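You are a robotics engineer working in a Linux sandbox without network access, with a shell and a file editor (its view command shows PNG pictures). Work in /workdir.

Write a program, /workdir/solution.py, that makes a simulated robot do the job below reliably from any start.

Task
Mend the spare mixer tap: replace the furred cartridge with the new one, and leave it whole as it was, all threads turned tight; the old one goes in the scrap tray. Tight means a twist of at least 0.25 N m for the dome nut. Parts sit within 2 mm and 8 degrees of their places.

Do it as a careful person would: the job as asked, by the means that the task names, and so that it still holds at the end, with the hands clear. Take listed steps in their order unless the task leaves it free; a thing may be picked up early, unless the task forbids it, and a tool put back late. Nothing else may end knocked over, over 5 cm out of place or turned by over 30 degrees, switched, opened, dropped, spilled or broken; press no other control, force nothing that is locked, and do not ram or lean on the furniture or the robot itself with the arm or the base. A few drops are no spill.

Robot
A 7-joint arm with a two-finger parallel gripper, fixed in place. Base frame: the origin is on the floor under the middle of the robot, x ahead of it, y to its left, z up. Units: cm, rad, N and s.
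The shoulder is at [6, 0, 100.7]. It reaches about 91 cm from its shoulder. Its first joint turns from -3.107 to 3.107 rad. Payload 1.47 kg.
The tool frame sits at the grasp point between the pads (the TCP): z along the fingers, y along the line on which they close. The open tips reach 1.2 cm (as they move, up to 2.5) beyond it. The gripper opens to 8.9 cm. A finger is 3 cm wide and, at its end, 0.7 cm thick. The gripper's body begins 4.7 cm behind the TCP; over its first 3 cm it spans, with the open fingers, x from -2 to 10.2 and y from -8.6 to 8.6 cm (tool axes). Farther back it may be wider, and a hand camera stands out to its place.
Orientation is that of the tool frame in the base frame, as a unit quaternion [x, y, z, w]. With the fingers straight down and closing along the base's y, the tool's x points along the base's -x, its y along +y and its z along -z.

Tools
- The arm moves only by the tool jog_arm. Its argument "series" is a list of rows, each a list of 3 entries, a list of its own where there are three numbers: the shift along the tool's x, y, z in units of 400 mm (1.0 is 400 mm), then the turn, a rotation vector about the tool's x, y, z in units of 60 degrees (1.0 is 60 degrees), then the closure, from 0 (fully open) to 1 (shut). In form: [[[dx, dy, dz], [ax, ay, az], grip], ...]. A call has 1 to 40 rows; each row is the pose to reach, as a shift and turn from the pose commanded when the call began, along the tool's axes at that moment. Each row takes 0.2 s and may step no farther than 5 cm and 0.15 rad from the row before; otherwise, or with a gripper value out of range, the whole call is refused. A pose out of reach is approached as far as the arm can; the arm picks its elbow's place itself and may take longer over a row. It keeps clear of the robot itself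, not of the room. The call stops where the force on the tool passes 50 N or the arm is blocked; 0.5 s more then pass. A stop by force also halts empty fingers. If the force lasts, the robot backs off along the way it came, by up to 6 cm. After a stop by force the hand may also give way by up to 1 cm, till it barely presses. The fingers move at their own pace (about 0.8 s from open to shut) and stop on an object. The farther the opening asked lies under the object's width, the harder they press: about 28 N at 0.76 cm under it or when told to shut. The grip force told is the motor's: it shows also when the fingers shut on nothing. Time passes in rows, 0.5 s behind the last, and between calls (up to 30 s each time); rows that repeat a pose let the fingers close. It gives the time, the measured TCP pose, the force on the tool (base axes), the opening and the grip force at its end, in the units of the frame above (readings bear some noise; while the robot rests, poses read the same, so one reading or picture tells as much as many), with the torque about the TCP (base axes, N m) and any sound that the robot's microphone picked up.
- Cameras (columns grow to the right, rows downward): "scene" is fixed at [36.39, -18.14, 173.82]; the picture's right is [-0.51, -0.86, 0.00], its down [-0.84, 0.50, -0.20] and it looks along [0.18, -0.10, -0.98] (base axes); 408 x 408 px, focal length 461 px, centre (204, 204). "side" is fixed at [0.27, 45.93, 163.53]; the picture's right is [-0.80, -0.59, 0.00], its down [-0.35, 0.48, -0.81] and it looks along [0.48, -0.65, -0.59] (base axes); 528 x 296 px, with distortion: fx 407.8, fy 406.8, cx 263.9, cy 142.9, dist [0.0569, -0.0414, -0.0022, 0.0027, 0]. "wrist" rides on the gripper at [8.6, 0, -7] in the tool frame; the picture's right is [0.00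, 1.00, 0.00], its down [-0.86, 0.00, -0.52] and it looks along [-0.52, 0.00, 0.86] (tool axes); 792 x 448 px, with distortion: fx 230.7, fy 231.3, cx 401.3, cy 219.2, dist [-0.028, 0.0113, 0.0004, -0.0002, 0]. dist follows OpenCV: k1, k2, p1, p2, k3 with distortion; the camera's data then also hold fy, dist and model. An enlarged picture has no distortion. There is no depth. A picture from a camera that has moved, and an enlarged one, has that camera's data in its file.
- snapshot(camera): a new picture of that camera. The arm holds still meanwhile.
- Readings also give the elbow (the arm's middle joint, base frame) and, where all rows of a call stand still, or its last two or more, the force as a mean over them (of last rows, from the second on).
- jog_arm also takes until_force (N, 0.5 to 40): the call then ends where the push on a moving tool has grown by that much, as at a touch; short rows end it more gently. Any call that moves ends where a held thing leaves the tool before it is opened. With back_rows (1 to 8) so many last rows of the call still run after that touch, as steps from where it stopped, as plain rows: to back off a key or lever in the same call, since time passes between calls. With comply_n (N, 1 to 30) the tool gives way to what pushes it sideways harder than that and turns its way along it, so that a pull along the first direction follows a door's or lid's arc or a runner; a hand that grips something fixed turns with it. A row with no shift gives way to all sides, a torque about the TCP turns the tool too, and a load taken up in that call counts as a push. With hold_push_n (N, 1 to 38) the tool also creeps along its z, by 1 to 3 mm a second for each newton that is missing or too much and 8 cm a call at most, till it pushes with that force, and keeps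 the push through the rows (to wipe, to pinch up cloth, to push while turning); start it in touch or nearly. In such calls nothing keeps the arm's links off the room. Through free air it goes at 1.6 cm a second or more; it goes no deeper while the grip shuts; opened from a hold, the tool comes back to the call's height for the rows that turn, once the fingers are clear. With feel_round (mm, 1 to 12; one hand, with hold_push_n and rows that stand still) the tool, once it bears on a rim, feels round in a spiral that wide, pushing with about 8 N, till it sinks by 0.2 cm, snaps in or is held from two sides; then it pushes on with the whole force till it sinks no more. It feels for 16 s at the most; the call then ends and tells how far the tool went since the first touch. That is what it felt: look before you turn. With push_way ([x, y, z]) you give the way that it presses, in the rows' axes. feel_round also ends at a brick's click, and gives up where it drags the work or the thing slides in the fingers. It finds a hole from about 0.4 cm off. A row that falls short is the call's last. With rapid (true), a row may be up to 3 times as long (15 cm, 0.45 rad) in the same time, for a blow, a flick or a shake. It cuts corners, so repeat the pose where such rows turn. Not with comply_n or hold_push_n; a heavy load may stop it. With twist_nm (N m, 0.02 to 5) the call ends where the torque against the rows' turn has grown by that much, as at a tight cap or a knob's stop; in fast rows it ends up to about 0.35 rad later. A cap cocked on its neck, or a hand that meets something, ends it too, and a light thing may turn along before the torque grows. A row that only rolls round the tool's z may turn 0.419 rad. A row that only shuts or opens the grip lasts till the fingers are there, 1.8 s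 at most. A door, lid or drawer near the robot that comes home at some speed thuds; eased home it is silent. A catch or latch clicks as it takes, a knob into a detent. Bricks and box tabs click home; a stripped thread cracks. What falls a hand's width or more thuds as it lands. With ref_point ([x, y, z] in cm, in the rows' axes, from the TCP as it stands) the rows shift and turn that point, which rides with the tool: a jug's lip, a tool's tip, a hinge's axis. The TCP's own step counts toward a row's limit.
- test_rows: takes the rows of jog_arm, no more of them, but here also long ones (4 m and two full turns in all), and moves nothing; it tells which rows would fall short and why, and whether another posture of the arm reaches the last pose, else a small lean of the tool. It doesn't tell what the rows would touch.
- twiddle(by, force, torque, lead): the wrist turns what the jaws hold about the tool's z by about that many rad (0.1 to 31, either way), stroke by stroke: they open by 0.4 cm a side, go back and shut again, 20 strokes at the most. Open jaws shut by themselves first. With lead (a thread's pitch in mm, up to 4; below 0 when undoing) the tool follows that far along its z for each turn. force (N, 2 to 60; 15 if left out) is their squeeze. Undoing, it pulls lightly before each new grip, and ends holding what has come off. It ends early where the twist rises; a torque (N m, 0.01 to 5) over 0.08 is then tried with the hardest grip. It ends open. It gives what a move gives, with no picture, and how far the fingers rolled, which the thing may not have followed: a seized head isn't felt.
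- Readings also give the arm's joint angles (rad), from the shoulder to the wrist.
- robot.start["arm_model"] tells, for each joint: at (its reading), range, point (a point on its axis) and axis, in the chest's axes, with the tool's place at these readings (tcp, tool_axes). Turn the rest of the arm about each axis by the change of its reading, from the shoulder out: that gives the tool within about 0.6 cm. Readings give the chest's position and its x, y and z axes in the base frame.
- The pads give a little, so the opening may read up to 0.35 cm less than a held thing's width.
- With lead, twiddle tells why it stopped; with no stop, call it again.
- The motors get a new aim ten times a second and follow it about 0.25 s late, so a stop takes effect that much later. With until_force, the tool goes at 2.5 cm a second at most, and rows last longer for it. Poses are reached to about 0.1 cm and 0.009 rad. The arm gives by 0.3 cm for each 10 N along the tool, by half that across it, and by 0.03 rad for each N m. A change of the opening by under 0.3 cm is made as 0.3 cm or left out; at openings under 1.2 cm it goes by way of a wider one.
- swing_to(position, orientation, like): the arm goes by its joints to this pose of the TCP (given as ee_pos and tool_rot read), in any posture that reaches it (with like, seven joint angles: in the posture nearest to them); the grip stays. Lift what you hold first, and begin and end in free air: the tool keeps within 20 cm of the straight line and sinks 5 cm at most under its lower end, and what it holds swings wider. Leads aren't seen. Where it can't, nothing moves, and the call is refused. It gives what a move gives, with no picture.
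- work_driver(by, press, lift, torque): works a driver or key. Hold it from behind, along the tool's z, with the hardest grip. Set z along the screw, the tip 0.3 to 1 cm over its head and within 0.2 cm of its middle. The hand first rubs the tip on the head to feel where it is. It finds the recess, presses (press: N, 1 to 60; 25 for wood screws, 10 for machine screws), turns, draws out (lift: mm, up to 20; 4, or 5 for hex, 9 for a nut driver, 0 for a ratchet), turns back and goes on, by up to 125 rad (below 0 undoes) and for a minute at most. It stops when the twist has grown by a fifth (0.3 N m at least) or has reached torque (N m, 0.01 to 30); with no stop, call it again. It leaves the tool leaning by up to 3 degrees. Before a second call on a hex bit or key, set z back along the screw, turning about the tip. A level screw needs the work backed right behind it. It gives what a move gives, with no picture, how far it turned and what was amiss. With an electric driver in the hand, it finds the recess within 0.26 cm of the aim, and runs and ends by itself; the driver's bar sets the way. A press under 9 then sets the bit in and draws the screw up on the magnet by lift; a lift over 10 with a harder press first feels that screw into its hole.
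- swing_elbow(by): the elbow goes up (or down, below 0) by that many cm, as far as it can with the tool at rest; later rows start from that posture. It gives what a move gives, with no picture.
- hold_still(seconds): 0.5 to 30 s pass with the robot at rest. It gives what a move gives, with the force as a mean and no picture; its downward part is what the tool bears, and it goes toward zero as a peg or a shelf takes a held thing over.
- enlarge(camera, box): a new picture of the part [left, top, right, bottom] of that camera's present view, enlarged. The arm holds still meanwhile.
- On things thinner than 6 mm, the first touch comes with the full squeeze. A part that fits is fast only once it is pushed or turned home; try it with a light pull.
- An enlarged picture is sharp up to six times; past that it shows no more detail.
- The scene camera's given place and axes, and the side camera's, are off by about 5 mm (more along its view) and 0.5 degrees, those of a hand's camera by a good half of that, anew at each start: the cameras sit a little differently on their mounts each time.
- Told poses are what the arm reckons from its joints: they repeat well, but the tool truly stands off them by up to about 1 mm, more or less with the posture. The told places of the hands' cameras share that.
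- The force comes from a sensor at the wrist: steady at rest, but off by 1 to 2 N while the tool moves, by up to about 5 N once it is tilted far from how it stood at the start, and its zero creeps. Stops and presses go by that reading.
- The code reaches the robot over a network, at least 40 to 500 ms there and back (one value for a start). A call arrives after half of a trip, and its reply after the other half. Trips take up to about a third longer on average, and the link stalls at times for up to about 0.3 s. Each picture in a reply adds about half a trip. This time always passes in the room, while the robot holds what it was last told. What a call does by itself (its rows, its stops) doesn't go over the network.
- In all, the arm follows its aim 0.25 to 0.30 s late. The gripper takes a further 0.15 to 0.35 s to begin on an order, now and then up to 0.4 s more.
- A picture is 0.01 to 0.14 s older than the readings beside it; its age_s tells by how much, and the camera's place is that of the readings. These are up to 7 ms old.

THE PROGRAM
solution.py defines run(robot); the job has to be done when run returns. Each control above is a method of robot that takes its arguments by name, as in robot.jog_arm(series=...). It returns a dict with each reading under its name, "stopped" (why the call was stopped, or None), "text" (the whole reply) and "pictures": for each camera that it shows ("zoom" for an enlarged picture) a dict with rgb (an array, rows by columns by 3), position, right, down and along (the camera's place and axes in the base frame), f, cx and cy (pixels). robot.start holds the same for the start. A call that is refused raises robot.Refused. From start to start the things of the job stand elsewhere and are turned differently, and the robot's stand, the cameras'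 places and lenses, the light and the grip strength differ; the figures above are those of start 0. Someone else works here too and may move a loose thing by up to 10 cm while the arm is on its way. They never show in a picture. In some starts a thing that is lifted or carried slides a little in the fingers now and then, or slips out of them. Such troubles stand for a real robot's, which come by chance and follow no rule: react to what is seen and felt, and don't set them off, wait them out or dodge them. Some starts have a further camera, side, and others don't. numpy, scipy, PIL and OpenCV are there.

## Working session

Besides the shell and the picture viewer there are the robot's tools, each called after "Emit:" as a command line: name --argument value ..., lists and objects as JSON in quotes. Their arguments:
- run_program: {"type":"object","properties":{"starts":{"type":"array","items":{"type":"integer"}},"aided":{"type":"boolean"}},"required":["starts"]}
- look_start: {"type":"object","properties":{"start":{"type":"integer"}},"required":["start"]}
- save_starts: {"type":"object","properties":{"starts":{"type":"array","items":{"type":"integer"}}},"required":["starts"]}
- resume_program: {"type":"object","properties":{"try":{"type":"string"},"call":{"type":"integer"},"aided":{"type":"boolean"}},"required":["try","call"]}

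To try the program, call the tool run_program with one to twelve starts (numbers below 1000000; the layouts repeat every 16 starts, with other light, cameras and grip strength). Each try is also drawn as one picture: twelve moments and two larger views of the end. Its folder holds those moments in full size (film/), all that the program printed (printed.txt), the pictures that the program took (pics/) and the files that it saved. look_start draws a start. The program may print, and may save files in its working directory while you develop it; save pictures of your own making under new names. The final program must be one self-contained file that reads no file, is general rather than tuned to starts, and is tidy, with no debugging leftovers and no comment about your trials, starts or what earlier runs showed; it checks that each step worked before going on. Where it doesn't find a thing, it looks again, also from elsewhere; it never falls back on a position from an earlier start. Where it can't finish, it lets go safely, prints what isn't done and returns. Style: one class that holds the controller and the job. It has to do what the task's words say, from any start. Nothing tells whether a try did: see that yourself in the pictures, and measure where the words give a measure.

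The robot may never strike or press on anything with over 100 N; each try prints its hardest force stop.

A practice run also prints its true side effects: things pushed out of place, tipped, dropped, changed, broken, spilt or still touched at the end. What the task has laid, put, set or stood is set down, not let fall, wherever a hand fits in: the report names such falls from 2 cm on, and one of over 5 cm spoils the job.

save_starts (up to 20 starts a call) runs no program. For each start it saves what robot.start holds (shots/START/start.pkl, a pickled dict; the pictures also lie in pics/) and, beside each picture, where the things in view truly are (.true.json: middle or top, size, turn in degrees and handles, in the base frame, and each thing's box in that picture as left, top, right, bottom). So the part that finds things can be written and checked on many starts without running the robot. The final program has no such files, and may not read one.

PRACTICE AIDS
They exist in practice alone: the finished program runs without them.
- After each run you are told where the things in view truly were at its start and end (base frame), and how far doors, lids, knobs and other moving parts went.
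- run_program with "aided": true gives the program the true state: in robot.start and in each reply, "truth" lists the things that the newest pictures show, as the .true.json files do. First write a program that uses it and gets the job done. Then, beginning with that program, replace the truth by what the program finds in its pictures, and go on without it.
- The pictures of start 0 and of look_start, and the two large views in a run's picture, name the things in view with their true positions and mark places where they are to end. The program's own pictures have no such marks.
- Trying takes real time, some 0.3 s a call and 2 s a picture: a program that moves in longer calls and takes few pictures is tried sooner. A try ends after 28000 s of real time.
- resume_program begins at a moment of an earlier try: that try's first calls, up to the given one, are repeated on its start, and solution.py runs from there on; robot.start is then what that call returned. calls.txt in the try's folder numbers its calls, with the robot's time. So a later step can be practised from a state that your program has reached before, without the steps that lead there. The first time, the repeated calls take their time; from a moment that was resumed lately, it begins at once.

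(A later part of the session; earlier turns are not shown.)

```bash
cd /workdir && cat src/d_see.py
```

```text
    # Looking

    def look(self, point=None, half=4.0, of=None):
        """A wrist picture, or an enlarged one that takes in half centimetres round point."""
        if point is None:
            picture = self.robot.snapshot(camera="wrist")["pictures"]["wrist"]
        else:
            self.lens["camera"] = self.tool() @ self.camera_in_tool @ self.mounting
            size = self.lens["size"]
            radius = np.minimum(max(half * scale_at(self.lens, point), 37) * size / size[1], size / 2)
            middle = np.clip(project(self.lens, point), radius, size - radius)
            corners = np.r_[middle - radius, middle + radius].round().astype(int).tolist()
            picture = self.robot.enlarge(camera="wrist", box=corners)["pictures"]["zoom"]
        view = as_view(picture)
        view["camera"] = view["told"] @ self.mounting
        (hand, tool), *held = self.moving(self.tool())
        view["covers"] = [(hand[:5], tool)] + (held if of != self.held else [])
        if of and of != self.held and of not in self.fitted:
            view["covers"] += self.obstacles(but=of)
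        return view

    def rolls(self):
        """Four ways for the camera to face, the nearest first."""
        return np.array([1, 3, 5, 7] if self.roll(self.aim) < PI else [7, 5, 3, 1]) * PI / 4

    def round_trip(self, point, half, name):
        """Take the camera round a part at point, as low as there is room; gives a view from each side."""
        self.grip(6.0)
        for roll in self.rolls():
            tools = [self.vantage(point + height * UP, roll) for height in (8, 11.5, 15, 19, 23)
                     if height == 8 or point[2] + height <= self.tap[2, 3] + CRUISE]
            self.travel(next((tool for tool in tools if self.room(tool, 6.0, name) > 1.5), tools[-1]))
            yield self.look(point, half, of=name)

    def find_tap(self):
        """The foot of the tap's board, from the first pictures or by looking about."""
        pictures = self.robot.start["pictures"]
        guesses = [find_board(as_view(pictures[name])) for name in ("wrist", "scene", "side") if name in pictures]
        guesses += [self.shoulder + (55 * np.cos(a), 55 * np.sin(a), 0) for a in (0, -0.8, 0.8, -1.6, 1.6)]
        height = max(self.aim[2, 3], self.shoulder[2] + 8)
        for guess in (guess for guess in guesses if guess is not None):
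            self.swing(self.vantage((*guess[:2], height), self.rolls()[0]))
            board = find_board(self.look())
            if board is not None:
                return board - 1.5 * UP
        raise LookupError("the tap was not found")

    def survey(self):
        """Measure the tap, the camera's mounting and what stands about."""
        hub = self.find_tap() + (PARTS["lever"]["seat"] + HUB_TOP) * UP
        wide, sightings = [], []

        def sight(height, roll, half):
            self.go(self.vantage(hub + height * UP, roll), rest=2)
            view = self.look(hub, half)
            dots = find_dots(view, hub[2])
            if dots is not None:
                sightings.append((view, dots))

        for roll in self.rolls():
            sight(13, roll, 6.0)
            wide.append(self.look())
        if len(sightings) < 2:
            raise LookupError("the lever was not seen on the tap")
        red, blue = on_level(*sightings[0], hub[2])
        lever = pose(hub - HUB_TOP * UP, np.arctan2(*(blue - red)[1::-1]) * UP - PI / 2 * UP)
        lever = fit_dots(sightings, lever, self.mounting, free_height=True)[0]
        self.grip(0)
        lever[2, 3] = self.touch_lever(lever)
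        hub = lever[:3, 3] + HUB_TOP * UP
        self.go(raised(self.aim, 2))
        self.grip(FULL_OPENING)
        for roll in self.rolls():
            sight(3.5, roll, 4.5)
        lever, self.mounting = fit_dots(sightings, lever, self.mounting, free_height=False)
        views = wide + [view for view, _ in sightings]
        for view in views:
            view["camera"] = view["told"] @ self.mounting
        whole = [BOARD] + lifted(NUT, PARTS["nut"]["seat"]) + lifted(LEVER, PARTS["lever"]["seat"])
        slack = [0.1, 0.1, 1e-3, 1e-4, 1e-4, 0.05] + [0.1] * 3 + [0.004] * 3
        tap = fit(views, whole, raised(lever, -PARTS["lever"]["seat"]), slack, gap=0.2)
        self.note("tap", agreement(views, whole, tap), tap)
        if agreement(views, whole, tap)[0] < LIKELY:
            raise RuntimeError("the tap was not made out")
        self.tap, self.mounting = tap, inverse(views[0]["told"]) @ views[0]["camera"]
        self.fitted = ["old cartridge", "nut", "lever"]
        self.places = {name: self.seat(name) for name in self.fitted}
        for view in wide:
            view["covers"] += self.obstacles()
        self.find_card(wide)
        self.map_table(wide)
        for view in wide:
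            self.notice(view)

    def find_card(self, views):
        """The instruction card, which leans back behind the tap."""
        behind = self.tap @ pose((0, 18, 0))
        shifts = grid(span(22, 1), span(16, 1), (0,)) @ self.tap[:3, :3].T
        score, card = search(views, CARD_PRINT, [spun(behind, a) for a in span(0.75, 0.05)], shifts, 0.5, gap=2.0)[0]
        if score > 0.15:
            self.card = fit(views, CARD_PRINT, card, [1, 1, 1e-3, 1e-4, 1e-4, 0.05], reach=1.0, gap=1.0)
        self.note("card", score, self.card)

    def map_points(self, height):
        return apply(self.tap, grid(span(MAP_HALF, 1), span(MAP_HALF, 1), (height,)))

    def map_table(self, views):
        """Find where bare table top shows, and from that the table's outline."""
        points = self.map_points(0)
        bare = np.zeros(len(points), bool)
        for view in views:
            red, blue, light = (sample(view[key], project(view, points)) for key in ("red", "blue", "light"))
            bare |= in_sight(view, points) & (np.hypot(red, blue) < 0.16) & (light > 0.55)
        bare = bare.reshape(2 * MAP_HALF + 1, -1).astype(np.uint8)
        labels = cv2.connectedComponents(cv2.morphologyEx(bare, cv2.MORPH_OPEN, np.ones((3, 3), np.uint8)))[1]
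        top = cv2.findNonZero((labels == np.bincount(labels[labels > 0]).argmax()).astype(np.uint8))
        table = cv2.fillConvexPoly(np.zeros_like(bare), cv2.convexHull(top), 1)
        self.free, self.inland = (cv2.distanceTransform(mask, cv2.DIST_L2, 5) for mask in (bare, table))
        self.note("bare", bare, table)

    def notice(self, view):
        """Take note of where a wide picture shows the tray and the new cartridge; gives the names of those seen."""
        seen, table, name = [], self.tap[2, 3], "new cartridge"
        view = dict(view, covers=view["covers"] + [(CARD, self.card)] * (self.card is not None)
                    + [(PARTS["lever"]["bulk"], place) for key, place in self.places.items() if key == "lever"])
        for pixels in blobs(view, "red", 300, bridge=5):
            middle, long, short, direction = rectangle(on_level(view, pixels, table + 2.2))
            if abs(long - 12) < 1.2 and abs(short - 9.6) < 1.2:
                self.tray = pose(middle - 2.2 * UP, direction * UP)
                seen.append("tray")
                break
        for pixels in blobs(view, "blue", 20, bridge=3) if name not in self.fitted + [self.held] else ():
            point = on_level(view, pixels.mean(0), table + 2.4)
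            near = np.linalg.norm(point[0] - self.tap[:3, 3]) < MAP_HALF
            if near and 2.5 < len(pixels) / scale_at(view, point[0]) ** 2 < 25 and in_sight(view, point)[0]:
                if name not in self.places or np.linalg.norm(self.middle(name) - point[0]) > 2.5:
                    self.places[name] = pose(point[0] - 2.4 * UP)
                seen.append(name)
                break
        self.note("notice", seen, self.tray, self.places.get(name))
        return seen

    def overviews(self, near):
        """Wide pictures in fours: from over the points near, then from round the tap."""
        for point in [*near, *apply(self.tap, [(0, -8, 0), (-20, -5, 0), (22, -5, 0)])]:
            for roll in self.rolls():
                self.travel(self.vantage((*point[:2], self.tap[2, 3] + CRUISE), roll))
                if self.closure:
                    self.grip(FULL_OPENING)
                yield self.look()

    def find_tray(self):
        if not any("tray" in self.notice(view) for view in self.overviews([] if self.tray is None else [self.tray[:3, 3]])):
            raise LookupError("the scrap tray was not found")

    def measure(self, name, within):
        """Fit a part within some centimetres of its known place; gives how far off it was, or None if it is gone."""
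        solids, known = PARTS[name]["edges"], self.places[name]
        view = self.look(self.middle(name), 3.8 + within, of=name)
        shifts = grid(span(within, 0.1), span(within, 0.1), (0,))
        place = search([view], solids, [spun(known, a) for a in span(0.08, 0.08)], shifts, 0.06)[0][1]
        place = fit([view], solids, place, [0.2, 0.2, 0.05, 1e-3, 1e-3, 0.1], frame=pose(place[:3, 3]))
        score = agreement([view], solids, place)[0]
        self.note("measure", name, score, place, view)
        if score < LIKELY:
            return None
        self.places[name] = place
        return np.linalg.norm(place[:3, 3] - known[:3, 3])

    def check_hold(self):
        """See how the held part sits in the fingers; gives how far it has moved there."""
        part, tool = PARTS[self.held], self.tool()
        solids, known = part["edges"], tool @ self.in_hand
        view = self.look(apply(known, part["middle"]), 4.4, of=self.held)
        pads = tool @ pose((0, 0, 1.6))
        places = [pads @ pose(turn=(0, a, 0)) @ inverse(pads) @ known for a in span(0.42, 0.06)]
        shifts = grid(span(0.8, 0.08), span(0.08, 0.08), span(1.2, 0.08)) @ tool[:3, :3].T
        fits = [fit([view], solids, guess, [0.2, 0.05, 0.2, 0.01, 0.08, 0.05], frame=pads)
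                for guess in (known, search([view], solids, places, shifts, 0.05)[0][1])]
        scores = [agreement([view], solids, each)[0] for each in fits]
        place = fits[int(scores[1] > scores[0] + 0.02)]
        self.note("hold", self.held, scores, place, view, inverse(known) @ place)
        if max(scores) < 0.2:
            raise RuntimeError(f"the {self.held} does not sit well in the fingers")
        self.in_hand = inverse(tool) @ place
        corners = part["bulk"][0]["skin"]
        return np.linalg.norm(apply(place, corners) - apply(known, corners), axis=1).max()

    def study_cartridge(self):
        """Find the exact place of the new cartridge, which stands upright, and the side that its lug is on."""
        name = "new cartridge"
        place, views = pose(self.places[name][:3, 3]), []
        for view in self.round_trip(self.middle(name), 5.0, name):
            views.append(view)
            if len(views) == 1:
                place = search(views, CARTRIDGE[:1], [place], grid(span(2, 0.1), span(2, 0.1), (0,)), 0.08)[0][1]
            place = fit(views, CARTRIDGE[:1], place, [0.2, 0.2, 0.02, 1e-3, 1e-3, 1e-3])
            turns = [spun(place, a) for a in np.arange(24) * PI / 48]
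            place = search(views, [STEM], turns, np.zeros((1, 3)), 0.02, gap=0.06)[0][1]
            place = fit(views, CARTRIDGE[:2], place, [0.1, 0.1, 0.02, 1e-3, 1e-3, 0.1], reach=0.1)
            score = agreement(views[-1:], CARTRIDGE[:2], place)[0]
            beside = [dict(view, covers=view["covers"] + [(CARTRIDGE[:1], place)]) for view in views]
            lugs = search(beside, [LUG], [spun(place, k * PI / 2) for k in range(4)], np.zeros((1, 3)), 0.02, gap=0.04)
            self.note("study", score, [round(s, 2) for s, _ in lugs], lugs[0][1], views[-1])
            if score < LIKELY:
                self.lose(name)
                raise RuntimeError("the new cartridge does not stand where it was seen")
            self.places[name] = fit(views, CARTRIDGE, lugs[0][1], [0.1, 0.1, 0.02, 1e-3, 1e-3, 0.05], reach=0.1)
            if len(views) > 1 and lugs[0][0] > 0.2 and lugs[0][0] > lugs[1][0] + 0.15:
                return
        raise RuntimeError("the new cartridge's lug was not seen")

    def oddities(self, views, near):
        """Points on the table at which the pictures show something that is not known, the likeliest first."""
        points, sums = self.map_points(1.5), 0
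        for view in views:
            mask, pixels = uncovered(view, view["covers"] + self.obstacles()), project(view, points)
            inside = ((pixels > 3) & (pixels < view["size"] - 4)).all(-1) & (self.inland.ravel() > 2.5)
            sharp = cv2.GaussianBlur(sharpness(view) * mask, (0, 0), 2)
            sums = sums + np.c_[sample(sharp, pixels), sample(mask, pixels)] * inside[:, None]
        sharp, seen = cv2.GaussianBlur(sums.reshape(*self.inland.shape, 2), (0, 0), 2).reshape(-1, 2).T
        busy = sharp / (seen + 1) / (1 + np.linalg.norm((points - near)[:, :2], axis=1) / 25)
        self.note("busy", busy.reshape(self.inland.shape))
        while busy.max() > 0.04:
            around = np.linalg.norm(points - points[busy.argmax()], axis=1) < 9
            yield points[around & (busy > 0.4 * busy.max())].mean(0) - 1.5 * UP
            busy[around] = 0

    def examine(self, name, foot, rests, heights):
        """Look from all sides for a part that lies near foot, up to those heights over it; tells whether it does."""
        part = PARTS[name]
        solids, middle = part["shape"], np.array(part["middle"])
        views = list(self.round_trip(foot + 2.5 * UP, 8.5, name))
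        guesses = []
        for up in rests:
            turns = (0,) if part["round"] and abs(up[2]) > 0.99 else span(PI, PI / 18)[1:]
            places = [pose(foot, turn * UP) @ resting(name, up) for turn in turns]
            guesses += search(views, solids, places, grid(span(3.9, 0.3), span(3.9, 0.3), heights), 0.25, gap=0.5)[:3]
        found = []
        for _, place in sorted(guesses, key=lambda guess: -guess[0])[:4]:
            centre = pose(apply(place, middle))
            leans = [centre @ pose(turn=turn) @ inverse(centre) @ place
                     for turn in grid(span(0.2, 0.2), span(0.2, 0.2), span(0.08, 0.08))]
            leant = search(views, solids, leans, grid(span(0.5, 0.25), span(0.5, 0.25), span(0.75, 0.25)), 0.12, gap=0.4)
            for guess in (place, leant[0][1]):
                for reach in (0.6, 0.25):
                    guess = fit(views, solids, guess, [0.4] * 3 + [0.15] * 3, frame=centre, reach=reach, gap=0.2)
                found.append((agreement(views, solids, guess)[0], guess))
        score, place = max(found, key=lambda entry: entry[0])
        pixels = [project(view, apply(place, [(0, 0, z) for z in (1, 2, 3)])) for view in views]
        blue = np.mean([sample(view["blue"] - view["red"], at) > 0.3 for view, at in zip(views, pixels)]) > 0.3
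        self.note("examine", name, score, blue, place, views[-1], foot)
        if score < SURE or blue != (name == "new cartridge"):
            return False
        self.places[name] = place
        if np.hypot(*(place - self.tap)[:2, 3]) < 3 and place[2, 3] > self.tap[2, 3] + 6:
            self.fitted.append(name)
            self.misfits.add(name)
        return True

    def spots(self, name, last):
        """Points on the table near which a part may lie that was last known at last."""
        overviews = self.overviews([last])
        while views := list(itertools.islice(overviews, 4)):
            if name in [seen for view in views for seen in self.notice(view)]:
                yield self.places.pop(name)[:3, 3]
            yield from itertools.islice(self.oddities(views, last), 2)
        yield from apply(self.tap, grid((-5, 5), (-5, 5), (0,)))
        yield from () if self.tray is None else apply(self.tray, [(-2, 0, 0), (2, 0, 0)])

    def locate(self, name):
        """Find a part whose place is not known: on the tap, on the table, on the board or in the tray."""
        part, last, tried = PARTS[name], self.missing.get(name, self.tap[:3, 3]), []
        if np.hypot(*(last - self.tap[:3, 3])[:2]) < 6 and last[2] > self.tap[2, 3] + part["seat"]:
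            if self.examine(name, apply(self.seat(name), (part["middle"][0], 0, 0)), [UP], np.arange(0, part["over"], 0.6)):
                return
        for foot in self.spots(name, last):
            if all(np.linalg.norm(foot - other) > 3 for other in tried):
                tried.append(foot)
                near_board = np.linalg.norm(foot - self.tap[:3, 3]) < 12
                if self.examine(name, foot, part["rests"], (0, 0.75, 1.5) if near_board else (0.1,)):
                    return
        raise LookupError(f"the {name} was not found")
```

```bash
cd /workdir && cat src/c_move.py src/e_handle.py
```

```text
class TapRepair:
    """Moves the arm, keeps track of the parts and does the job. What goes wrong raises RuntimeError."""

    def __init__(self, robot):
        self.robot = robot
        self.state = robot.start
        self.arm = {key: np.array(value, float) for key, value in robot.start["arm_model"].items()}
        self.chest = np.array(robot.start["chest position"])
        self.shoulder = self.chest + self.arm["point"][1]
        self.aim = self.tool()          # the pose that the arm was last told
        self.closure = 0.0
        self.sounds = ""
        self.lens = as_view(robot.start["pictures"]["wrist"])
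        self.camera_in_tool = inverse(self.tool()) @ self.lens["told"]
        self.mounting = np.eye(4)       # how the wrist camera truly sits against its told pose
        self.tap = self.card = self.tray = None
        self.free = self.inland = None  # maps round the tap: distance to what is not bare table, and to its edge
        self.places = {}                # pose of each part that is not in hand, where it is known
        self.missing = {}               # for the others, a point near which they were last
        self.fitted = []                # the parts that sit in the tap, lowest first
        self.misfits = set()            # those of them that have to come off again
        self.screwed = 0.0              # how far the nut has been turned since it was put on
        self.held = None
        self.in_hand = None             # the held part's pose in the tool frame
        self.width = 0.0                # and its width between the fingers

    # The arm

    def tool(self):
        return pose(self.state["ee_pos"], Rotation.from_quat(self.state["tool_rot"]).as_rotvec())

    def force(self):
        return np.array(self.state.get("mean force", self.state["ft_force"]))

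    def bearing(self, point):
        return np.arctan2(point[1] - self.shoulder[1], point[0] - self.shoulder[0])

    def roll(self, tool):
        return (yaw_of(tool) - self.bearing(tool[:3, 3])) % (2 * PI)

    def hand_at(self, point, roll):
        return pointing_down(point, self.bearing(point) + roll)

    def links(self, angles):
        """A point on each joint's axis, the axes and the tool's pose, at these joint angles."""
        move, points, axes = pose(self.chest), [], []
        for point, axis, turn in zip(self.arm["point"], self.arm["axis"], angles - self.arm["at"]):
            points.append(apply(move, point))
            axes.append(move[:3, :3] @ axis)
            move = move @ pose(point, axis * turn) @ pose(-point)
        tool = pose(self.arm["tcp"])
        tool[:3, :3] = self.arm["tool_axes"].T
        return np.array(points), np.array(axes), move @ tool

    def posture(self, tool):
        """Joint angles for this pose with the elbow up, well within their ranges; or None."""
        roll = self.roll(tool)
        if not ROLL_LIMITS[0] - 0.05 < roll < ROLL_LIMITS[1] + 0.05:
            return None
        angles = np.array([self.bearing(tool[:3, 3]), 0.4, 0, 1.7, 0, 1.1, PI - roll])
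        for _ in range(30):
            points, axes, reached = self.links(angles)
            miss = np.r_[tool[:3, 3] - reached[:3, 3], 20 * turn_of(tool @ inverse(reached))]
            if np.linalg.norm(miss) < 0.1:
                spare = np.minimum(angles - self.arm["range"][:, 0], self.arm["range"][:, 1] - angles)
                return angles if spare.min() > 0.2 and angles[3] > 0.55 and angles[5] > 0.3 else None
            rates = np.c_[np.cross(axes, reached[:3, 3] - points), 20 * axes]
            rates[2] = 0
            step = np.linalg.solve(rates @ rates.T + 2 * np.eye(7), rates @ miss)
            angles += step / max(1, np.abs(step).max() / 0.4)
        return None

    def vantage(self, point, roll):
        """The hand pointing down at point, drawn in toward the shoulder as far as its reach demands."""
        out = np.subtract(point, self.shoulder) * (1, 1, 0)
        for radius in np.arange(max(np.linalg.norm(out), 32), 30, -0.7):
            tool = self.hand_at(point + out * (radius / np.linalg.norm(out) - 1), np.clip(roll, *ROLL_LIMITS))
            if self.posture(tool) is not None:
                return tool
        raise RuntimeError("the arm does not reach that far")

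    # Moving

    def rows(self, poses):
        steps = [inverse(self.aim) @ each for each in poses]
        return [[(step[:3, 3] / 40).tolist(), (turn_of(step) * 3 / PI).tolist(), self.closure] for step in steps]

    def send(self, poses, **options):
        """Go through the poses; tells whether a stop that the options ask for came."""
        for first in range(0, len(poses), 40):
            some = poses[first:first + 40]
            self.state = self.robot.jog_arm(series=self.rows(some), **options)
            self.sounds += str(self.state.get("heard", ""))
            stopped = self.state["stopped"]
            self.aim = self.tool() if stopped else some[-1]
            if self.held and ("left the tool" in str(stopped) or self.state["grip_width"] < 0.5):
                name = self.held
                self.release()
                self.lose(name)
                raise RuntimeError(f"the {name} slipped out of the fingers")
            if self.held and self.state["grip_width"] < self.width - 0.6:
                raise RuntimeError(f"the {self.held} slipped in the fingers")
            if stopped and not options:
                raise RuntimeError(f"the arm was stopped: {stopped}")
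            if stopped:
                return True
        return False

    def path(self, target, step, swing=0.32):
        """Poses on the straight way to target, rolling the way round that the last joint allows."""
        roll = self.roll(self.aim)
        roll += 2 * PI * round((PI - self.state["joint angles"][6] - roll) / (2 * PI))
        turn = self.roll(target) - roll + self.bearing(target[:3, 3]) - self.bearing(self.aim[:3, 3])
        return between(self.aim, target, turn, step, swing)

    def follow(self, poses, **options):
        """As send, and make sure that the arm got there."""
        if self.send(poses, **options):
            return True
        miss = inverse(self.tool()) @ self.aim
        if np.linalg.norm(miss[:3, 3]) > 1.5 or np.linalg.norm(turn_of(miss)) > 0.1:
            self.aim = self.tool()
            raise RuntimeError("the arm fell short of a pose")
        return False

    def go(self, target, step=2.0, swing=0.32, rest=0, **options):
        """Move straight to target in steps of that size, then stay for rest rows."""
        return self.follow(self.path(target, step, swing) + [target] * rest, **options)

    def settle(self, target):
        """Move to target in free air and take out what the arm misses it by."""
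        for _ in range(3):
            self.go(target, step=1.2, rest=1)
            miss = inverse(self.tool()) @ target
            self.aim = self.tool()
            if np.linalg.norm(miss[:3, 3]) < 0.07 and np.linalg.norm(turn_of(miss)) < 0.007:
                break

    def swing(self, target):
        """Go by the joints to target, high over everything, and come there with the elbow up."""
        self.state = self.robot.swing_to(position=target[:3, 3].tolist(), like=self.posture(target).tolist(),
                                         orientation=Rotation.from_matrix(target[:3, :3]).as_quat().tolist())
        self.aim = self.tool()
        if self.state["stopped"]:
            raise RuntimeError(f"the arm was stopped: {self.state['stopped']}")

    def way_to(self, target):
        """Poses that lead to target, with the hand and what it holds no higher than they must be."""
        level = min(self.aim[2, 3], target[2, 3])
        way = [raised(tool, level - tool[2, 3]) for tool in [self.aim] + self.path(target, 1.2, 0.14)]
        obstacles, heights = self.obstacles(), []
        margin = 1.15 if self.held else np.clip(clearance(self.moving(target), obstacles) - 0.05, 0.3, 1.15)
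        for tool in way:
            height = max(0, self.tap[2, 3] + (3 if self.held else 8) - skin(self.moving(tool))[:, 2].min())
            while height < 35 and (lack := margin - clearance(self.moving(raised(tool, height)), obstacles)) > 0:
                height += max(lack, 0.4)
            heights.append(height)
        heights = np.array([self.aim[2, 3] - level, *heights, target[2, 3] - level])
        heights = np.minimum(np.maximum.accumulate(heights), np.maximum.accumulate(heights[::-1])[::-1])
        corners = [self.aim] + [raised(tool, heights[i:i + 3].max()) for i, tool in enumerate(way)] + [target]
        return [tool for a, b in zip(corners, corners[1:]) if not np.allclose(a, b, atol=1e-3)
                for tool in between(a, b, wrapped(yaw_of(b) - yaw_of(a)), 1.4, 0.145)] + [target] * 2

    def can_follow(self, poses):
        some = poses[::-1][::len(poses) // 40 + 1][::-1]
        return "would fall short" not in self.robot.test_rows(series=self.rows(some))

    def rise(self):
        """Lift the empty hand to the cruising height, or as near to it as the arm reaches."""
        height = self.tap[2, 3] + CRUISE - self.aim[2, 3]
        if height > 0.7:
            self.send(between(self.aim, raised(self.aim, height), 0, 2.0, 0.1))
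            self.aim = self.tool()
        if self.aim[2, 3] < self.tap[2, 3] + CRUISE - 9:
            raise RuntimeError("the arm does not rise")

    def travel(self, target):
        """Bring the hand to target: low down with a part in it, else from above."""
        near = np.hypot(*(target - self.aim)[:2, 3]) < 4 and abs(self.state["joint angles"][2]) < 0.7
        way = self.way_to(target) if self.held or near else None
        if not self.held and not (near and self.can_follow(way)):
            self.rise()
            self.swing(self.vantage((*target[:2, 3], self.tap[2, 3] + CRUISE), self.roll(target)))
            way = self.way_to(target)
        self.follow(way)

    def grip(self, opening):
        self.closure = float(np.clip(1 - opening / FULL_OPENING, 0, 1))
        self.send([self.aim] * 2)

    def close_on(self, name, width):
        """Shut the fingers on a part that lies between them."""
        self.grip(0)
        if abs(self.state["grip_width"] - width) > 0.45:
            self.grip(max(width, self.state["grip_width"]) + 1.2)
            self.lose(name)
            raise RuntimeError(f"the fingers missed the {name}")
        self.held, self.width = name, self.state["grip_width"]
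        self.in_hand = inverse(self.tool()) @ self.places.pop(name)

    def release(self, extra=1.5):
        name, self.held = self.held, None
        self.places[name] = self.tool() @ self.in_hand
        self.grip(self.width + extra)

    def touch_lever(self, lever):
        """Come down on the lever's hub with shut fingers; gives the height of the lever's foot."""
        top = self.hand_at(lever[:3, 3] + (HUB_TOP + tip_reach(0)) * UP, self.roll(self.aim))
        self.settle(raised(top, 1.6))
        if not self.go(raised(top, -1.6), step=0.12, until_force=3):
            raise RuntimeError("the lever is not where it was seen")
        return self.tool()[2, 3] - tip_reach(0) - HUB_TOP

    # Knowing the room

    def seat(self, name):
        return raised(self.tap, PARTS[name]["seat"])

    def middle(self, name):
        return apply(self.places[name], PARTS[name]["middle"])

    def obstacles(self, but=None):
        things = [(BODY, self.tap), (CARD, self.card), (TRAY, self.tray)]
        things += [(PARTS[name]["bulk"], place) for name, place in self.places.items() if name != but]
        return [thing for thing in things if thing[1] is not None]

    def moving(self, tool):
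        """The hand at tool, with what it holds."""
        things = [(hand_solids(round(self.state["grip_width"], 1)), tool)]
        return things + [(PARTS[self.held]["bulk"], tool @ self.in_hand)] if self.held else things

    def room(self, tool, opening, but=None):
        """The hand's least distance from the things about, at tool and on its way there; below zero if out of reach."""
        back, obstacles = tool @ pose((0, 0, -4)), self.obstacles(but)
        angles = self.posture(tool)
        if angles is None or self.posture(raised(back, 2)) is None:
            return -1.0
        forearm = np.linspace(*self.links(angles)[0][[3, 5]], 6)
        if min(distance(forearm, obstacles), forearm[:, 2].min() - self.tap[2, 3]) < 6.5:
            return -1.0
        way = (tool, tool @ pose((0, 0, -2)), back, raised(back, 3), raised(back, 7))
        return clearance([(hand_solids(round(opening, 1)), each) for each in way], obstacles)

    def cells(self, points):
        """Where points lie on the maps."""
        return tuple(np.clip(apply(inverse(self.tap), points)[:, :2].round().astype(int) + MAP_HALF, 0, 2 * MAP_HALF).T)

    def lose(self, name):
        """Take note that a part is not where it was thought to be."""
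        if name in self.places:
            self.missing[name] = self.middle(name)
            del self.places[name]
        if name in self.fitted[-1:]:
            self.fitted.pop()
        self.misfits.discard(name)

    # Handling parts

    def upright_hold(self, name):
        """The hand's pose in the part's frame that serves best where the part is and at the tap; or None."""
        part, place, options = PARTS[name], self.places[name], []
        for heading in np.arange(24) * PI / 12 if part["round"] else (PI, 0):
            hold = pointing_down(part["grip"] * UP, heading)
            room = self.room(place @ hold, part["width"] + 1.8, name)
            liking = {"lever": -np.cos(heading), "new cartridge": np.sin(heading)}.get(name)
            if liking is None:
                liking = -abs(self.roll(place @ hold) - self.roll(self.aim)) / PI
            elif self.posture(raised(self.seat(name) @ hold, part["over"] + 1)) is None:
                continue
            if room > 0.15:
                options.append((min(room, 2.0) + 0.3 * liking, hold))
        return max(options, key=lambda option: option[0])[1] if options else None

    def leaning_holds(self, name, place):
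        """Ways (liking, hold, width) for the hand to grip a part at place without touching it elsewhere."""
        part, up = PARTS[name], place[2, :3]
        for line, height, width in (hold for hold in part["holds"] if abs(up @ hold[0]) < 0.45):
            down = np.cross(line, np.cross(line, up))
            frame = pose(height * UP)
            frame[:3, :3] = np.c_[np.cross(line, down), line, down] / (np.linalg.norm(down), 1, np.linalg.norm(down))
            hand = hand_solids(round(width + 1.2, 1))
            for pitch, bite in grid(span(1.05, 0.15), (1.2, 0.9, 0.6, 0.3)):
                hold = frame @ pose(turn=(0, pitch, 0)) @ pose((0, 0, bite - tip_reach(width)))
                if not clears_table(raised(place @ hold, -self.tap[2, 3]), width):
                    continue
                others = [(part["bulk"][1:], pose())] if part["bulk"][1:] else []
                if clearance([(hand[2:], hold)], [(part["bulk"], pose())]) > 0.3 and (
                        not others or clearance([(hand[:2], hold @ pose((0, 0, -z))) for z in (0, 2)], others) > 0.1):
                    yield bite - abs(up @ line), hold, width

    def regrip(self, name):
        """A grip (hold, width) and the way up that bring a part nearest to standing free and upright."""
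        part, known = PARTS[name], self.places[name]
        spins = np.arctan2(known[2, 1], known[2, 0]) + np.arange(12) * PI / 6 if part["round"] else (0,)
        holds = [(liking, place, hold, width) for place in (known @ pose(turn=spin * UP) for spin in spins)
                 for liking, hold, width in self.leaning_holds(name, place)]
        for stage in part["stages"] + [None]:
            options = []
            for liking, place, hold, width in holds:
                for up in stage or [place[2, :3]]:
                    ends = resting(name, up) @ hold, place @ hold
                    lean = max(PI - tilt_of(tool) for tool in ends)
                    if lean < 1.15 and clears_table(ends[0], width):
                        options.append((liking - lean, place, hold, width, up))
            for _, place, hold, width, up in sorted(options, key=lambda option: -option[0]):
                if self.room(place @ hold, width + 1.2, name) > 0.15:
                    self.places[name] = place
                    self.note("regrip", name, place, place @ hold, width, up)
                    return hold, width, up
        raise LookupError(f"the {name} lies where the fingers cannot take it")

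    def take(self, name, hold, width, extra=1.8):
        """Grip a part with the hand at hold in its frame, after a last look at a loose one."""
        back = pose((0, 0, -5.0))
        self.grip(width + extra)
        self.travel(self.places[name] @ hold @ back)
        if name not in self.fitted:
            moved = self.measure(name, 1.2)
            if moved is None:
                self.lose(name)
            if moved is None or (moved > 0.4 and name == "new cartridge"):
                raise RuntimeError(f"the {name} is not where it was")
        tool = levelled(self.places[name]) @ hold
        self.settle(tool @ back)
        if self.go(tool, step=0.45, until_force=5):
            self.go(tool @ back, step=1.0)
            self.lose(name)
            raise RuntimeError(f"the fingers struck something at the {name}")
        self.settle(tool)
        self.close_on(name, width)

    def fetch(self, name):
        """Grip a part from above, first finding it and standing it up where that is needed."""
        for _ in range(6):
            if name not in self.places:
                self.locate(name)
            self.places[name] = levelled(self.places[name])
            tilt, unknown_turn = tilt_of(self.places[name]), name == "new cartridge" and name not in self.fitted
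            if unknown_turn and tilt == 0:
                self.study_cartridge()
            hold = self.upright_hold(name) if tilt <= (0 if unknown_turn else 0.45) else None
            if hold is not None:
                return self.take(name, hold, PARTS[name]["width"])
            hold, width, up = self.regrip(name)
            self.take(name, hold, width, extra=1.2)
            self.draw_out()
            self.park(up)
        raise RuntimeError(f"the {name} does not come to stand")

    def draw_out(self):
        """Lift the held part clear of what it stands on or sits in."""
        name = self.held
        if name in self.fitted:
            self.go(raised(self.aim, max(1.0, self.seat(name)[2, 3] + PARTS[name]["over"]
                                         - (self.aim @ self.in_hand)[2, 3])), step=0.4, rest=1)
            self.fitted.remove(name)
            self.misfits.discard(name)
        else:
            self.go(raised(self.aim, 1.5), step=0.4, rest=1)
        self.check_hold()

    def parking_places(self, rest):
        """Free places on the table for the held part to rest at, the best first."""
        part, options = PARTS[self.held], []
        here = apply(self.aim @ self.in_hand, part["middle"])
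        facing = yaw_of(self.aim) - yaw_of(rest @ inverse(self.in_hand))
        for turn in span(PI, PI / 4)[1:]:
            turned = pose(turn=(facing + turn) * UP) @ rest
            body = skin([(part["bulk"], turned)])[::3]
            for point in apply(self.tap, grid(span(26, 2), span(20, 2), (0,))):
                free = self.free[self.cells(body + point)].min()
                if free > 1.5:
                    far = np.linalg.norm(point - self.tap[:3, 3]) + 0.4 * np.hypot(*(point - here)[:2])
                    far += max(0, np.hypot(*(point - self.shoulder)[:2]) - 60)
                    safe = 1.5 * min(free, 4) + min(self.inland[self.cells([point])][0], 22)
                    options.append((far + 2 * abs(turn) - safe, pose(point) @ turned))
        loose = [([post(6.5, -1, 9)], pose(self.middle(name) * (1, 1, 0) + self.tap[2, 3] * UP))
                 for name in self.places if name not in self.fitted]
        for _, place in sorted(options, key=lambda option: option[0]):
            body = [(part["bulk"], place)]
            if (clearance(body, self.obstacles()) > 2.5 and distance(skin(body), loose) > 0
                    and self.room(place @ inverse(self.in_hand), self.width + 1.5) > 1.5):
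                yield place

    def set_down(self, place, sure=True):
        """Lower the held part till it rests at place, and let go; tells whether it got there."""
        self.travel(raised(place @ inverse(self.in_hand), 3.0))
        if sure:
            self.check_hold()
        tool, name = place @ inverse(self.in_hand), self.held
        self.go(raised(tool, 2.5), step=0.5)
        touched = self.go(raised(tool, -0.8 if sure else -5.0), step=0.25, until_force=3)
        left = self.tool()[2, 3] - tool[2, 3]
        self.note("set_down", touched, left)
        if not touched or left > 0.6:
            self.go(raised(self.aim, 2.5), step=0.5)
            return False
        self.release(1.2)
        self.places[name] = pose((self.places[name] - place)[:3, 3] * (1, 1, 0)) @ place
        self.go(self.aim @ pose((0, 0, -5.0)), step=0.8, rest=1)
        if not sure or (tilt_of(place) > 0.07) or self.measure(name, 0.8) is None:
            self.lose(name)
        return True

    def park(self, up=UP, sure=True):
        """Set the held part down on the table, that way up."""
        name, tried = self.held, []
        self.notice(self.look())
        for place in itertools.islice(self.parking_places(resting(name, up)), 60):
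            if len(tried) < 3 and all(np.linalg.norm(place[:3, 3] - other) > 7 for other in tried):
                if self.can_follow(self.way_to(raised(place @ inverse(self.in_hand), 3.0))):
                    self.note("park", inverse(self.tap) @ place)
                    if self.set_down(place, sure):
                        return
                    tried.append(place[:3, 3])
        raise RuntimeError(f"there is no place for the {name}")

    def offer(self, place):
        """Bring the held part to just over place, true to it; gives the hand's pose for the part at place."""
        over = PARTS[self.held]["over"]
        self.travel(raised(place @ inverse(self.in_hand), over + 0.5))
        for _ in range(4):
            self.settle(raised(place @ inverse(self.in_hand), over))
            if self.check_hold() < 0.25:
                break
        tool = place @ inverse(self.in_hand)
        self.settle(raised(tool, over - 0.5))
        return tool

    def slide_home(self, tool, force=6.0):
        """Lower the hand to tool, yielding sideways to what guides the part; gives the height that is left."""
        zero, left = self.force(), np.inf
        for _ in range(6):
            self.go(raised(tool, -0.1), step=0.25, until_force=force)
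            before, left = left, self.tool()[2, 3] - tool[2, 3]
            self.note("slide", left, self.force() - zero)
            if left < 0.1 or left > before - 0.04:
                break
            self.send([raised(self.aim, -force * GIVE)] * 3)
            tool = spun(tool, 0, ((self.aim - tool)[:3, 3] + (self.force() - zero) * GIVE / 2) * (1, 1, 0))
        return self.tool()[2, 3] - tool[2, 3]
```

```bash
cd /workdir && cat src/f_steps.py; cat src/z_dev.py drop.py build.sh rep.sh replay.py sub.py
```

```text
    # The steps of the job

    def pull_lever(self):
        """Pull on the lever, ever harder, till it comes free."""
        zero = self.force()[2]
        for height in (1.4, 0.5, 0.5, 0.4, 0.4, 0.4, 0.4):
            target = raised(self.aim, height)
            self.send(between(self.aim, target, 0, 0.15, 0.1) + [target] * 2)
            pull = zero - self.force()[2]
            if pull < 4:
                return
            if pull > HARDEST - 5:
                break
        raise RuntimeError("the lever does not come off")

    def grip_nut(self, roll):
        """Let go of the nut on its thread and take it anew, with the hand rolled to that end of its range."""
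        seat = self.seat("nut")
        self.release(1.4)
        self.places["nut"] = raised(seat, np.clip((self.places["nut"] - seat)[2, 3], 0, PARTS["nut"]["play"]))
        self.settle(self.hand_at(self.places["nut"][:3, 3] + PARTS["nut"]["grip"] * UP, roll))
        self.close_on("nut", PARTS["nut"]["width"])

    def unscrew_nut(self):
        """Turn the nut, stroke by stroke, till it follows a light pull."""
        for _ in range(9):
            if not self.go(raised(self.aim, 1.2), step=0.2, until_force=6):
                return
            self.grip_nut(ROLL_LIMITS[0])
            self.go(spun(raised(self.aim, 0.05), STROKE, LEAD * STROKE * UP), swing=0.25)
        raise RuntimeError("the nut does not come off")

    def take_off(self, name):
        """Take the topmost part from the tap, or from where it fell."""
        self.fetch(name)
        if name == "lever":
            self.pull_lever()
        elif name == "nut":
            self.unscrew_nut()
        self.draw_out()

    def put_aside(self, name):
        if name not in self.places:
            self.locate(name)
        if name in self.fitted:
            self.take_off(name)
            self.park()

    def in_tray(self, name):
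        self.find_tray()
        return (np.abs(apply(inverse(self.tray), self.middle(name))) < (4.6, 3.4, 4.2)).all()

    def scrap(self, name):
        """Stand a part in the scrap tray."""
        if name not in self.places:
            self.locate(name)
        if self.in_tray(name):
            return
        self.take_off(name)
        places = [pose(self.tray[:3, 3] + TRAY_FLOOR * UP, (yaw_of(self.aim @ self.in_hand) + turn) * UP)
                  for turn in sorted(span(PI, PI / 6), key=abs)]
        place = max(places, key=lambda place: min(self.room(place @ inverse(self.in_hand), self.width + 1.5), 1.5))
        if not self.set_down(place) or name not in self.places or not self.in_tray(name):
            raise RuntimeError(f"the {name} does not stand in the tray")

    def put_on(self, name):
        """Put a part on its seat in the tap, where it is not yet fast, and see that it sits true."""
        if name not in self.places:
            self.locate(name)
        if name in self.misfits:
            self.put_aside(name)
        if name in self.fitted:
            return
        self.fetch(name)
        self.draw_out()
        place = raised(self.seat(name), PARTS[name]["play"])
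        if name == "nut":
            hand = self.hand_at(place[:3, 3], np.clip(self.roll(self.aim), *ROLL_LIMITS))
            place = spun(place, yaw_of(hand) - yaw_of(place @ inverse(self.in_hand)))
        tool = self.offer(place)
        if self.slide_home(tool) > 0.2:
            self.check_hold()
            if (self.tool() @ self.in_hand - place)[2, 3] > 0.3:
                self.go(raised(tool, PARTS[name]["over"]), step=0.4)
                raise RuntimeError(f"the {name} does not go on its seat")
        self.release(1.4)
        self.fitted.append(name)
        self.places[name], self.screwed = place, 0.0
        self.go(raised(self.aim, 4.5), step=0.8, rest=1)
        self.inspect(name, place)

    def inspect(self, name, place):
        """Make sure by sight that a part in the tap sits at place."""
        self.places[name] = place
        off = self.measure(name, 0.3)
        if off is None or off > 0.35 or (name != "nut" and abs(wrapped(yaw_of(self.places[name]) - yaw_of(place))) > 0.12):
            self.lose(name)
            raise RuntimeError(f"the {name} does not sit true")
        self.places[name] = place

    def twist_tight(self):
        """Turn the held nut on by little steps till it takes the whole twist; tells whether it does."""
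        twists = []
        while len(twists) < 25 and self.roll(self.aim) > ROLL_LIMITS[0] - 0.2:
            self.send([spun(self.aim, -0.02)] * 3)
            twists.append(self.state["ft_torque"][2])
            if len(twists) > 2 and np.median(twists[-3:]) > TIGHT:
                return True
        return False

    def screw_on(self, name):
        """Put the nut on and turn it tight."""
        self.put_on(name)
        self.fetch(name)
        for _ in range(9):
            self.grip_nut(ROLL_LIMITS[1])
            stiff = self.go(spun(self.aim, -STROKE, -(LEAD * STROKE + 0.04) * UP), swing=0.135, twist_nm=0.18)
            tight = stiff and self.twist_tight()
            self.screwed += ROLL_LIMITS[1] - self.roll(self.aim)
            if tight and self.screwed < 2 * PI:
                self.misfits.add(name)
                raise RuntimeError("the nut is cocked on its thread")
            if tight:
                self.note("tight", self.screwed)
                self.release(1.4)
                self.go(raised(self.aim, 6.0), step=0.8, rest=1)
                return self.inspect(name, self.seat(name))
        self.misfits.add(name)
        raise RuntimeError("the nut does not come tight")

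    def press_on(self, name):
        """Put the lever on and press it with the shut fingers till it snaps home."""
        self.sounds = ""
        self.put_on(name)
        seat = self.seat(name)
        self.grip(0)
        self.travel(self.hand_at(seat[:3, 3] + 8 * UP, self.roll(self.aim)))
        zero = self.force()
        proud = self.touch_lever(seat) - seat[2, 3]
        for _ in range(30):
            push = self.force() - zero
            if "snap" in self.sounds or np.linalg.norm(push) > HARDEST:
                break
            self.send([spun(self.aim, 0, push * (0.02, 0.02, 0) - 0.2 * UP)] * 3)
        self.go(raised(self.aim, self.tool()[2, 3] - self.aim[2, 3] + 1.0), step=0.5)
        left = self.touch_lever(seat) - seat[2, 3]
        self.note("pressed", proud, left, push, self.sounds)
        self.go(raised(self.aim, 3.0), rest=1)
        self.grip(6.0)
        if left > (0.15 if "snap" in self.sounds else 0.05):
            raise RuntimeError("the lever is not home")
        self.inspect(name, seat)

    # The job

    def let_go(self):
        """Set down what the fingers still hold, and open them."""
        name, self.width = self.held, self.state["grip_width"]
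        if name not in self.fitted:
            place = self.aim @ self.in_hand
            self.in_hand = inverse(self.aim) @ raised(place, -2.5)
            try:
                return self.park(place[2, :3], sure=False)
            except RuntimeError:
                if not self.held:
                    return
            self.width = self.state["grip_width"]
            self.go(raised(self.aim, -25), step=0.4, until_force=4)
        self.release(1.4)
        self.places[name] = self.seat(name) if name in self.fitted else self.places[name]
        if name not in self.fitted or name in self.misfits:
            self.lose(name)

    def recover(self):
        """Get the hand empty and clear of everything."""
        for _ in range(3):
            try:
                if self.held:
                    self.let_go()
                if self.tap is None:
                    return self.go(raised(self.aim, 3.0))
                if self.aim[2, 3] < self.tap[2, 3] + CRUISE - 3:
                    self.go(self.aim @ pose((0, 0, -3.0)), step=0.8)
                return self.rise()
            except (RuntimeError, self.robot.Refused) as trouble:
                print(f"While clearing the hand: {trouble}.")

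    def attempt(self, step, *part):
        """Do a step, taking it up again after trouble; tells whether it got done."""
        patience = 10
        while patience > 0:
            try:
                step(*part)
                return True
            except (RuntimeError, LookupError, self.robot.Refused) as trouble:
                print(f"Trouble: {trouble}.")
                self.note("trouble")
                patience -= 5 if isinstance(trouble, LookupError) else 1
                self.recover()
        return False

    def run(self):
        steps = [("finding the tap", self.survey),
                 ("taking the lever off", self.put_aside, "lever"),
                 ("taking the nut off", self.put_aside, "nut"),
                 ("scrapping the furred cartridge", self.scrap, "old cartridge"),
                 ("fitting the new cartridge", self.put_on, "new cartridge"),
                 ("screwing the nut on tight", self.screw_on, "nut"),
                 ("pressing the lever home", self.press_on, "lever")]
        while steps and self.attempt(*steps[0][1:]):
            steps.pop(0)
        if steps:
            print("Not done: " + ", ".join(step[0] for step in steps) + ".")
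        else:
            self.recover()
            print("The tap is mended.")


def run(robot):
    TapRepair(robot).run()


# ---------------- development wrapper ----------------
import pickle, sys, time, traceback
class Spy:
    def __init__(s, robot):
        s.r = robot; s.start = robot.start; s.Refused = robot.Refused; s.log = []; s.truth = {}; s.n = 0
        s.keep('start', {}, robot.start)
    def keep(s, name, kw, o):
        for t in o.get('truth') or []: s.truth[t['name']] = t
        pics = {}
        for c, p in o['pictures'].items():
            pics[c] = dict(p, rgb=cv2.imencode('.jpg', p['rgb'], [cv2.IMWRITE_JPEG_QUALITY, 97, cv2.IMWRITE_JPEG_SAMPLING_FACTOR, cv2.IMWRITE_JPEG_SAMPLING_FACTOR_444])[1]); s.rgb = p['rgb']
        s.log.append((name, kw, dict(o, pictures=pics)))
    def __getattr__(s, name):
        def call(**kw):
            o = getattr(s.r, name)(**kw); s.n += 1; s.keep(name, kw, o)
            if name not in ('snapshot', 'enlarge', 'test_rows'):
                f = sys._getframe(1); who = []
                while f and f.f_code.co_name != 'run':
                    if f.f_code.co_name not in ('send', 'go', 'follow', 'attempt', '<genexpr>', '<lambda>'): who.append(f.f_code.co_name)
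                    f = f.f_back
                R = Rotation.from_quat(o['tool_rot']).as_matrix()
                ex = {k: v for k, v in o.items() if k not in ('text', 'pictures', 'stopped', 'time_s', 'ee_pos', 'tool_rot', 'ft_force', 'ft_torque', 'grip_width', 'finger_force', 'joint angles', 'elbow', 'chest position', 'chest axes', 'truth', 'mean force', "joints allow a turn about the tool's z of") and not k.startswith('stopped')}
                print(f". {s.n} {'<'.join(who[:3])} t{o['time_s']} p{o['ee_pos']} h{np.degrees(np.arctan2(-R[0,1],R[1,1])):.1f} tl{np.degrees(np.arccos(min(1,-R[2,2]))):.0f} F{o.get('mean force',o['ft_force'])} Tz{o['ft_torque'][2]} w{o['grip_width']} f{o['finger_force']} q7 {o['joint angles'][6]:.2f}", (o['stopped'] or '')[:70], ex or '')
            return o
        return call
def show(x):
    if isinstance(x, np.ndarray) and x.shape == (4, 4):
        return f"<{np.round(x[:3,3],2).tolist()} yaw {np.degrees(yaw_of(x)):.1f} tilt {np.degrees(tilt_of(x)):.1f}>"
    if isinstance(x, (np.ndarray, float, np.floating)): return str(np.round(x, 2).tolist())
    if isinstance(x, (list, tuple)): return '[' + ' '.join(show(y) for y in x) + ']'
    return str(x)
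class Dev(TapRepair):
    def note(self, *what):
        if what[0] == 'bare':
            cv2.imwrite('bare.png', cv2.resize((what[1] * 150 + what[2] * 100).T[::-1].astype(np.uint8), None, fx=4, fy=4, interpolation=cv2.INTER_NEAREST)); return
        if what[0] == 'busy':
            cv2.imwrite(f'busy{self.robot.n:03d}.png', cv2.resize((what[1] * 1000).clip(0, 255).T[::-1].astype(np.uint8), None, fx=4, fy=4, interpolation=cv2.INTER_NEAREST)); print('* busy max', what[1].max()); return
        if what[0] == 'trouble':
            pickle.dump({k: v for k, v in self.__dict__.items() if k not in ('robot', 'state', 'lens', 'rng')}, open(f'state{self.robot.n:03d}.pkl', 'wb'))
            print(''.join(traceback.format_exc().splitlines(True)[1:][::1][-9:])) if 'slipped out' not in traceback.format_exc() and 'let go on purpose' not in traceback.format_exc() else None; return
        line = ' '.join(show(x) for x in what if not isinstance(x, dict))
        name = 'new cartridge' if what[0] == 'study' else next((x for x in what if isinstance(x, str) and x in PARTS), None)
        view = next((x for x in what if isinstance(x, dict)), None)
        place = next((x for x in what if isinstance(x, np.ndarray) and x.shape == (4, 4)), None)
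        if view is not None and place is not None and name:
            im = np.clip((view['soft'] / 16) ** 2 - 6, 0, 255).astype(np.uint8)[..., ::-1].copy()
            for q in seen_edges(view, PARTS[name]['edges'], place, 0.1)[1]: cv2.circle(im, tuple(int(round(a)) for a in q), 1, (0, 0, 255), -1)
            cv2.imwrite(f"v{self.robot.n:03d}_{what[0]}.jpg", im)
            t = self.robot.truth.get({'nut': 'dome nut', 'lever': 'tap lever', 'old cartridge': 'furred cartridge'}.get(name, name))
            if t:
                c = apply(place, {'nut': (0, 0, 1.75), 'lever': (3.7, 0, 1.8)}.get(name, (0, -0.15, 3.4)))
                line += f" ERR {np.round(c - t['centre'], 2).tolist()} yaw {(np.degrees(yaw_of(place)) - t['yaw'] + 180) % 360 - 180:.1f} truetilt {t['tilt']}"
        print('*', self.robot.n, line)
import builtins
TRACE = []
def print(*a):
    TRACE.append(' '.join(str(x) for x in a))
    if TRACE[-1][:1] not in ".* " and TRACE.count(TRACE[-1]) < 3: builtins.print(TRACE[-1][:150])
    with open('trace.txt', 'a') as f: f.write(TRACE[-1] + '\n')
def run(robot):
    spy = Spy(robot); t0 = time.process_time()
    try:
        Dev(spy).run()
    except Exception:
        print(traceback.format_exc())
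    print('cpu', round(time.process_time() - t0))
    pickle.dump(spy.log, open('log.pkl', 'wb'))

_follow = Dev.follow
def _drop(self, poses, **options):
    if not hasattr(self, 'rng'):
        self.rng = np.random.default_rng(int(self.robot.start['pictures']['wrist']['rgb'].sum()) % 100000); self.drops = {}
    name = self.held
    if name and len(poses) > 6 and not options and name not in self.fitted and sys._getframe(1).f_code.co_name == 'travel' \
            and self.drops.get(name, 0) < (2 if name in ('nut', 'lever') else 1) and self.rng.random() < (0.45 if name in ('nut', 'lever') else 0.85):
        self.drops[name] = self.drops.get(name, 0) + 1
        self.send(poses[:self.rng.integers(1, len(poses))])
        print('* drop', name, show(inverse(self.tap) @ self.tool() @ self.in_hand))
        self.release(); self.lose(name)
        raise RuntimeError(f"the {name} was let go on purpose")
    return _follow(self, poses, **options)
Dev.follow = _drop
# build.sh        -> final solution.py ; build.sh dev [extra.py] -> with the logger
cd /workdir
cat src/a_shapes.py src/b_vision.py src/c_move.py src/d_see.py src/e_handle.py src/f_steps.py > /tmp/all.py
if [ -n "$1" ]; then cat /tmp/all.py src/z_dev.py $2 > solution.py; else grep -v 'self\.note(' /tmp/all.py > solution.py; fi
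python3 -c "import solution" && wc -l solution.py
for d in /workdir/runs/$1_start*; do echo "== ${d##*/}"; grep -h "^\* drop\|examine\|regrip\|^Trouble\|^Not\|^While\|^The\|Error" $d/trace.txt | grep -v '^\. \|^  \|on purpose\|^RuntimeError\|^LookupError' | sed 's/ERR \(\[[^]]*\]\) yaw [-0-9.]*/E\1/' | cut -c1-175; done
import os; os.environ['OMP_NUM_THREADS']='1'
import pickle, re, sys, time, glob, types
src=''.join(open('/workdir/src/'+f).read() for f in 'a_shapes.py b_vision.py c_move.py d_see.py e_handle.py f_steps.py'.split())
exec(compile(src,'/tmp/all.py','exec')); open('/tmp/all.py','w').write(src)
NAMES={'nut':'dome nut','lever':'tap lever','old cartridge':'furred cartridge','new cartridge':'new cartridge'}
def dec(o):
    return dict(o,pictures={c:dict(p,rgb=cv2.imdecode(p['rgb'],1)) for c,p in o['pictures'].items()})
class Fake:
    Refused=ZeroDivisionError
    def __init__(s,log): s.log=log; s.n=0; s.start=dec(log[0][2])
    def __getattr__(s,name):
        def call(**kw):
            key=lambda n,k:(n,'until_force' in k)
            if key(name,kw)==('jog_arm',False) and key(*s.log[s.n+1][:2])!=key(name,kw): return dec(s.log[s.n][2])
            s.n+=1
            while key(*s.log[s.n][:2])!=key(name,kw): s.n+=1
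            return dec(s.log[s.n][2])
        return call
class Job(TapRepair):
    def note(self,*w): self.last=w
    def at(self,i,of=None):
        self.state=next(self.robot.log[j][2] for j in range(i,-1,-1) if 'ee_pos' in self.robot.log[j][2] and self.robot.log[j][0]!='test_rows')
        self.aim=self.tool(); self.robot.n=i-1
        return self.look(None if self.robot.log[i][0]=='snapshot' else np.zeros(3),4,of)
    def truth(self,i):
        T={}
        for _,_,o in self.robot.log[:i+1]:
            for t in o.get('truth') or []: T[t['name']]=t
        return T
def load(run):
    log=pickle.load(open(f'/workdir/runs/{run}/log.pkl','rb')); job=Job(Fake(log)); c=f'/workdir/runs/{run}/survey.pkl'
    keys='tap card tray mounting free inland places fitted'.split()
    if os.path.exists(c): job.__dict__.update(pickle.load(open(c,'rb')))
    else:
        job.survey(); pickle.dump({k:job.__dict__[k] for k in keys},open(c,'wb'))
    return job
def rgb(view): return np.clip((view['soft']/16)**2-6,0,255).astype(np.uint8)[...,::-1].copy()
def state(run, k=-1):
    job=load(run); f=sorted(glob.glob(f'/workdir/runs/{run}/state*.pkl'))[k]; n=int(f[-7:-4])
    job.__dict__.update(pickle.load(open(f,'rb')))
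    job.state=next(job.robot.log[j][2] for j in range(n,-1,-1) if 'ee_pos' in job.robot.log[j][2] and job.robot.log[j][0]!='test_rows')
    return job
def show(x): return f"<{np.round(x[:3,3],1).tolist()} z-axis {np.round(x[:3,2],2).tolist()}>"
def sub(f, a, b):
    f='/workdir/src/'+f; s=open(f).read(); assert s.count(a)==1,(f,a,s.count(a)); open(f,'w').write(s.replace(a,b))
def cut(f, start, end, b):
    f='/workdir/src/'+f; s=open(f).read(); i=s.index(start); j=s.index(end,i); open(f,'w').write(s[:i]+b+s[j:])
```

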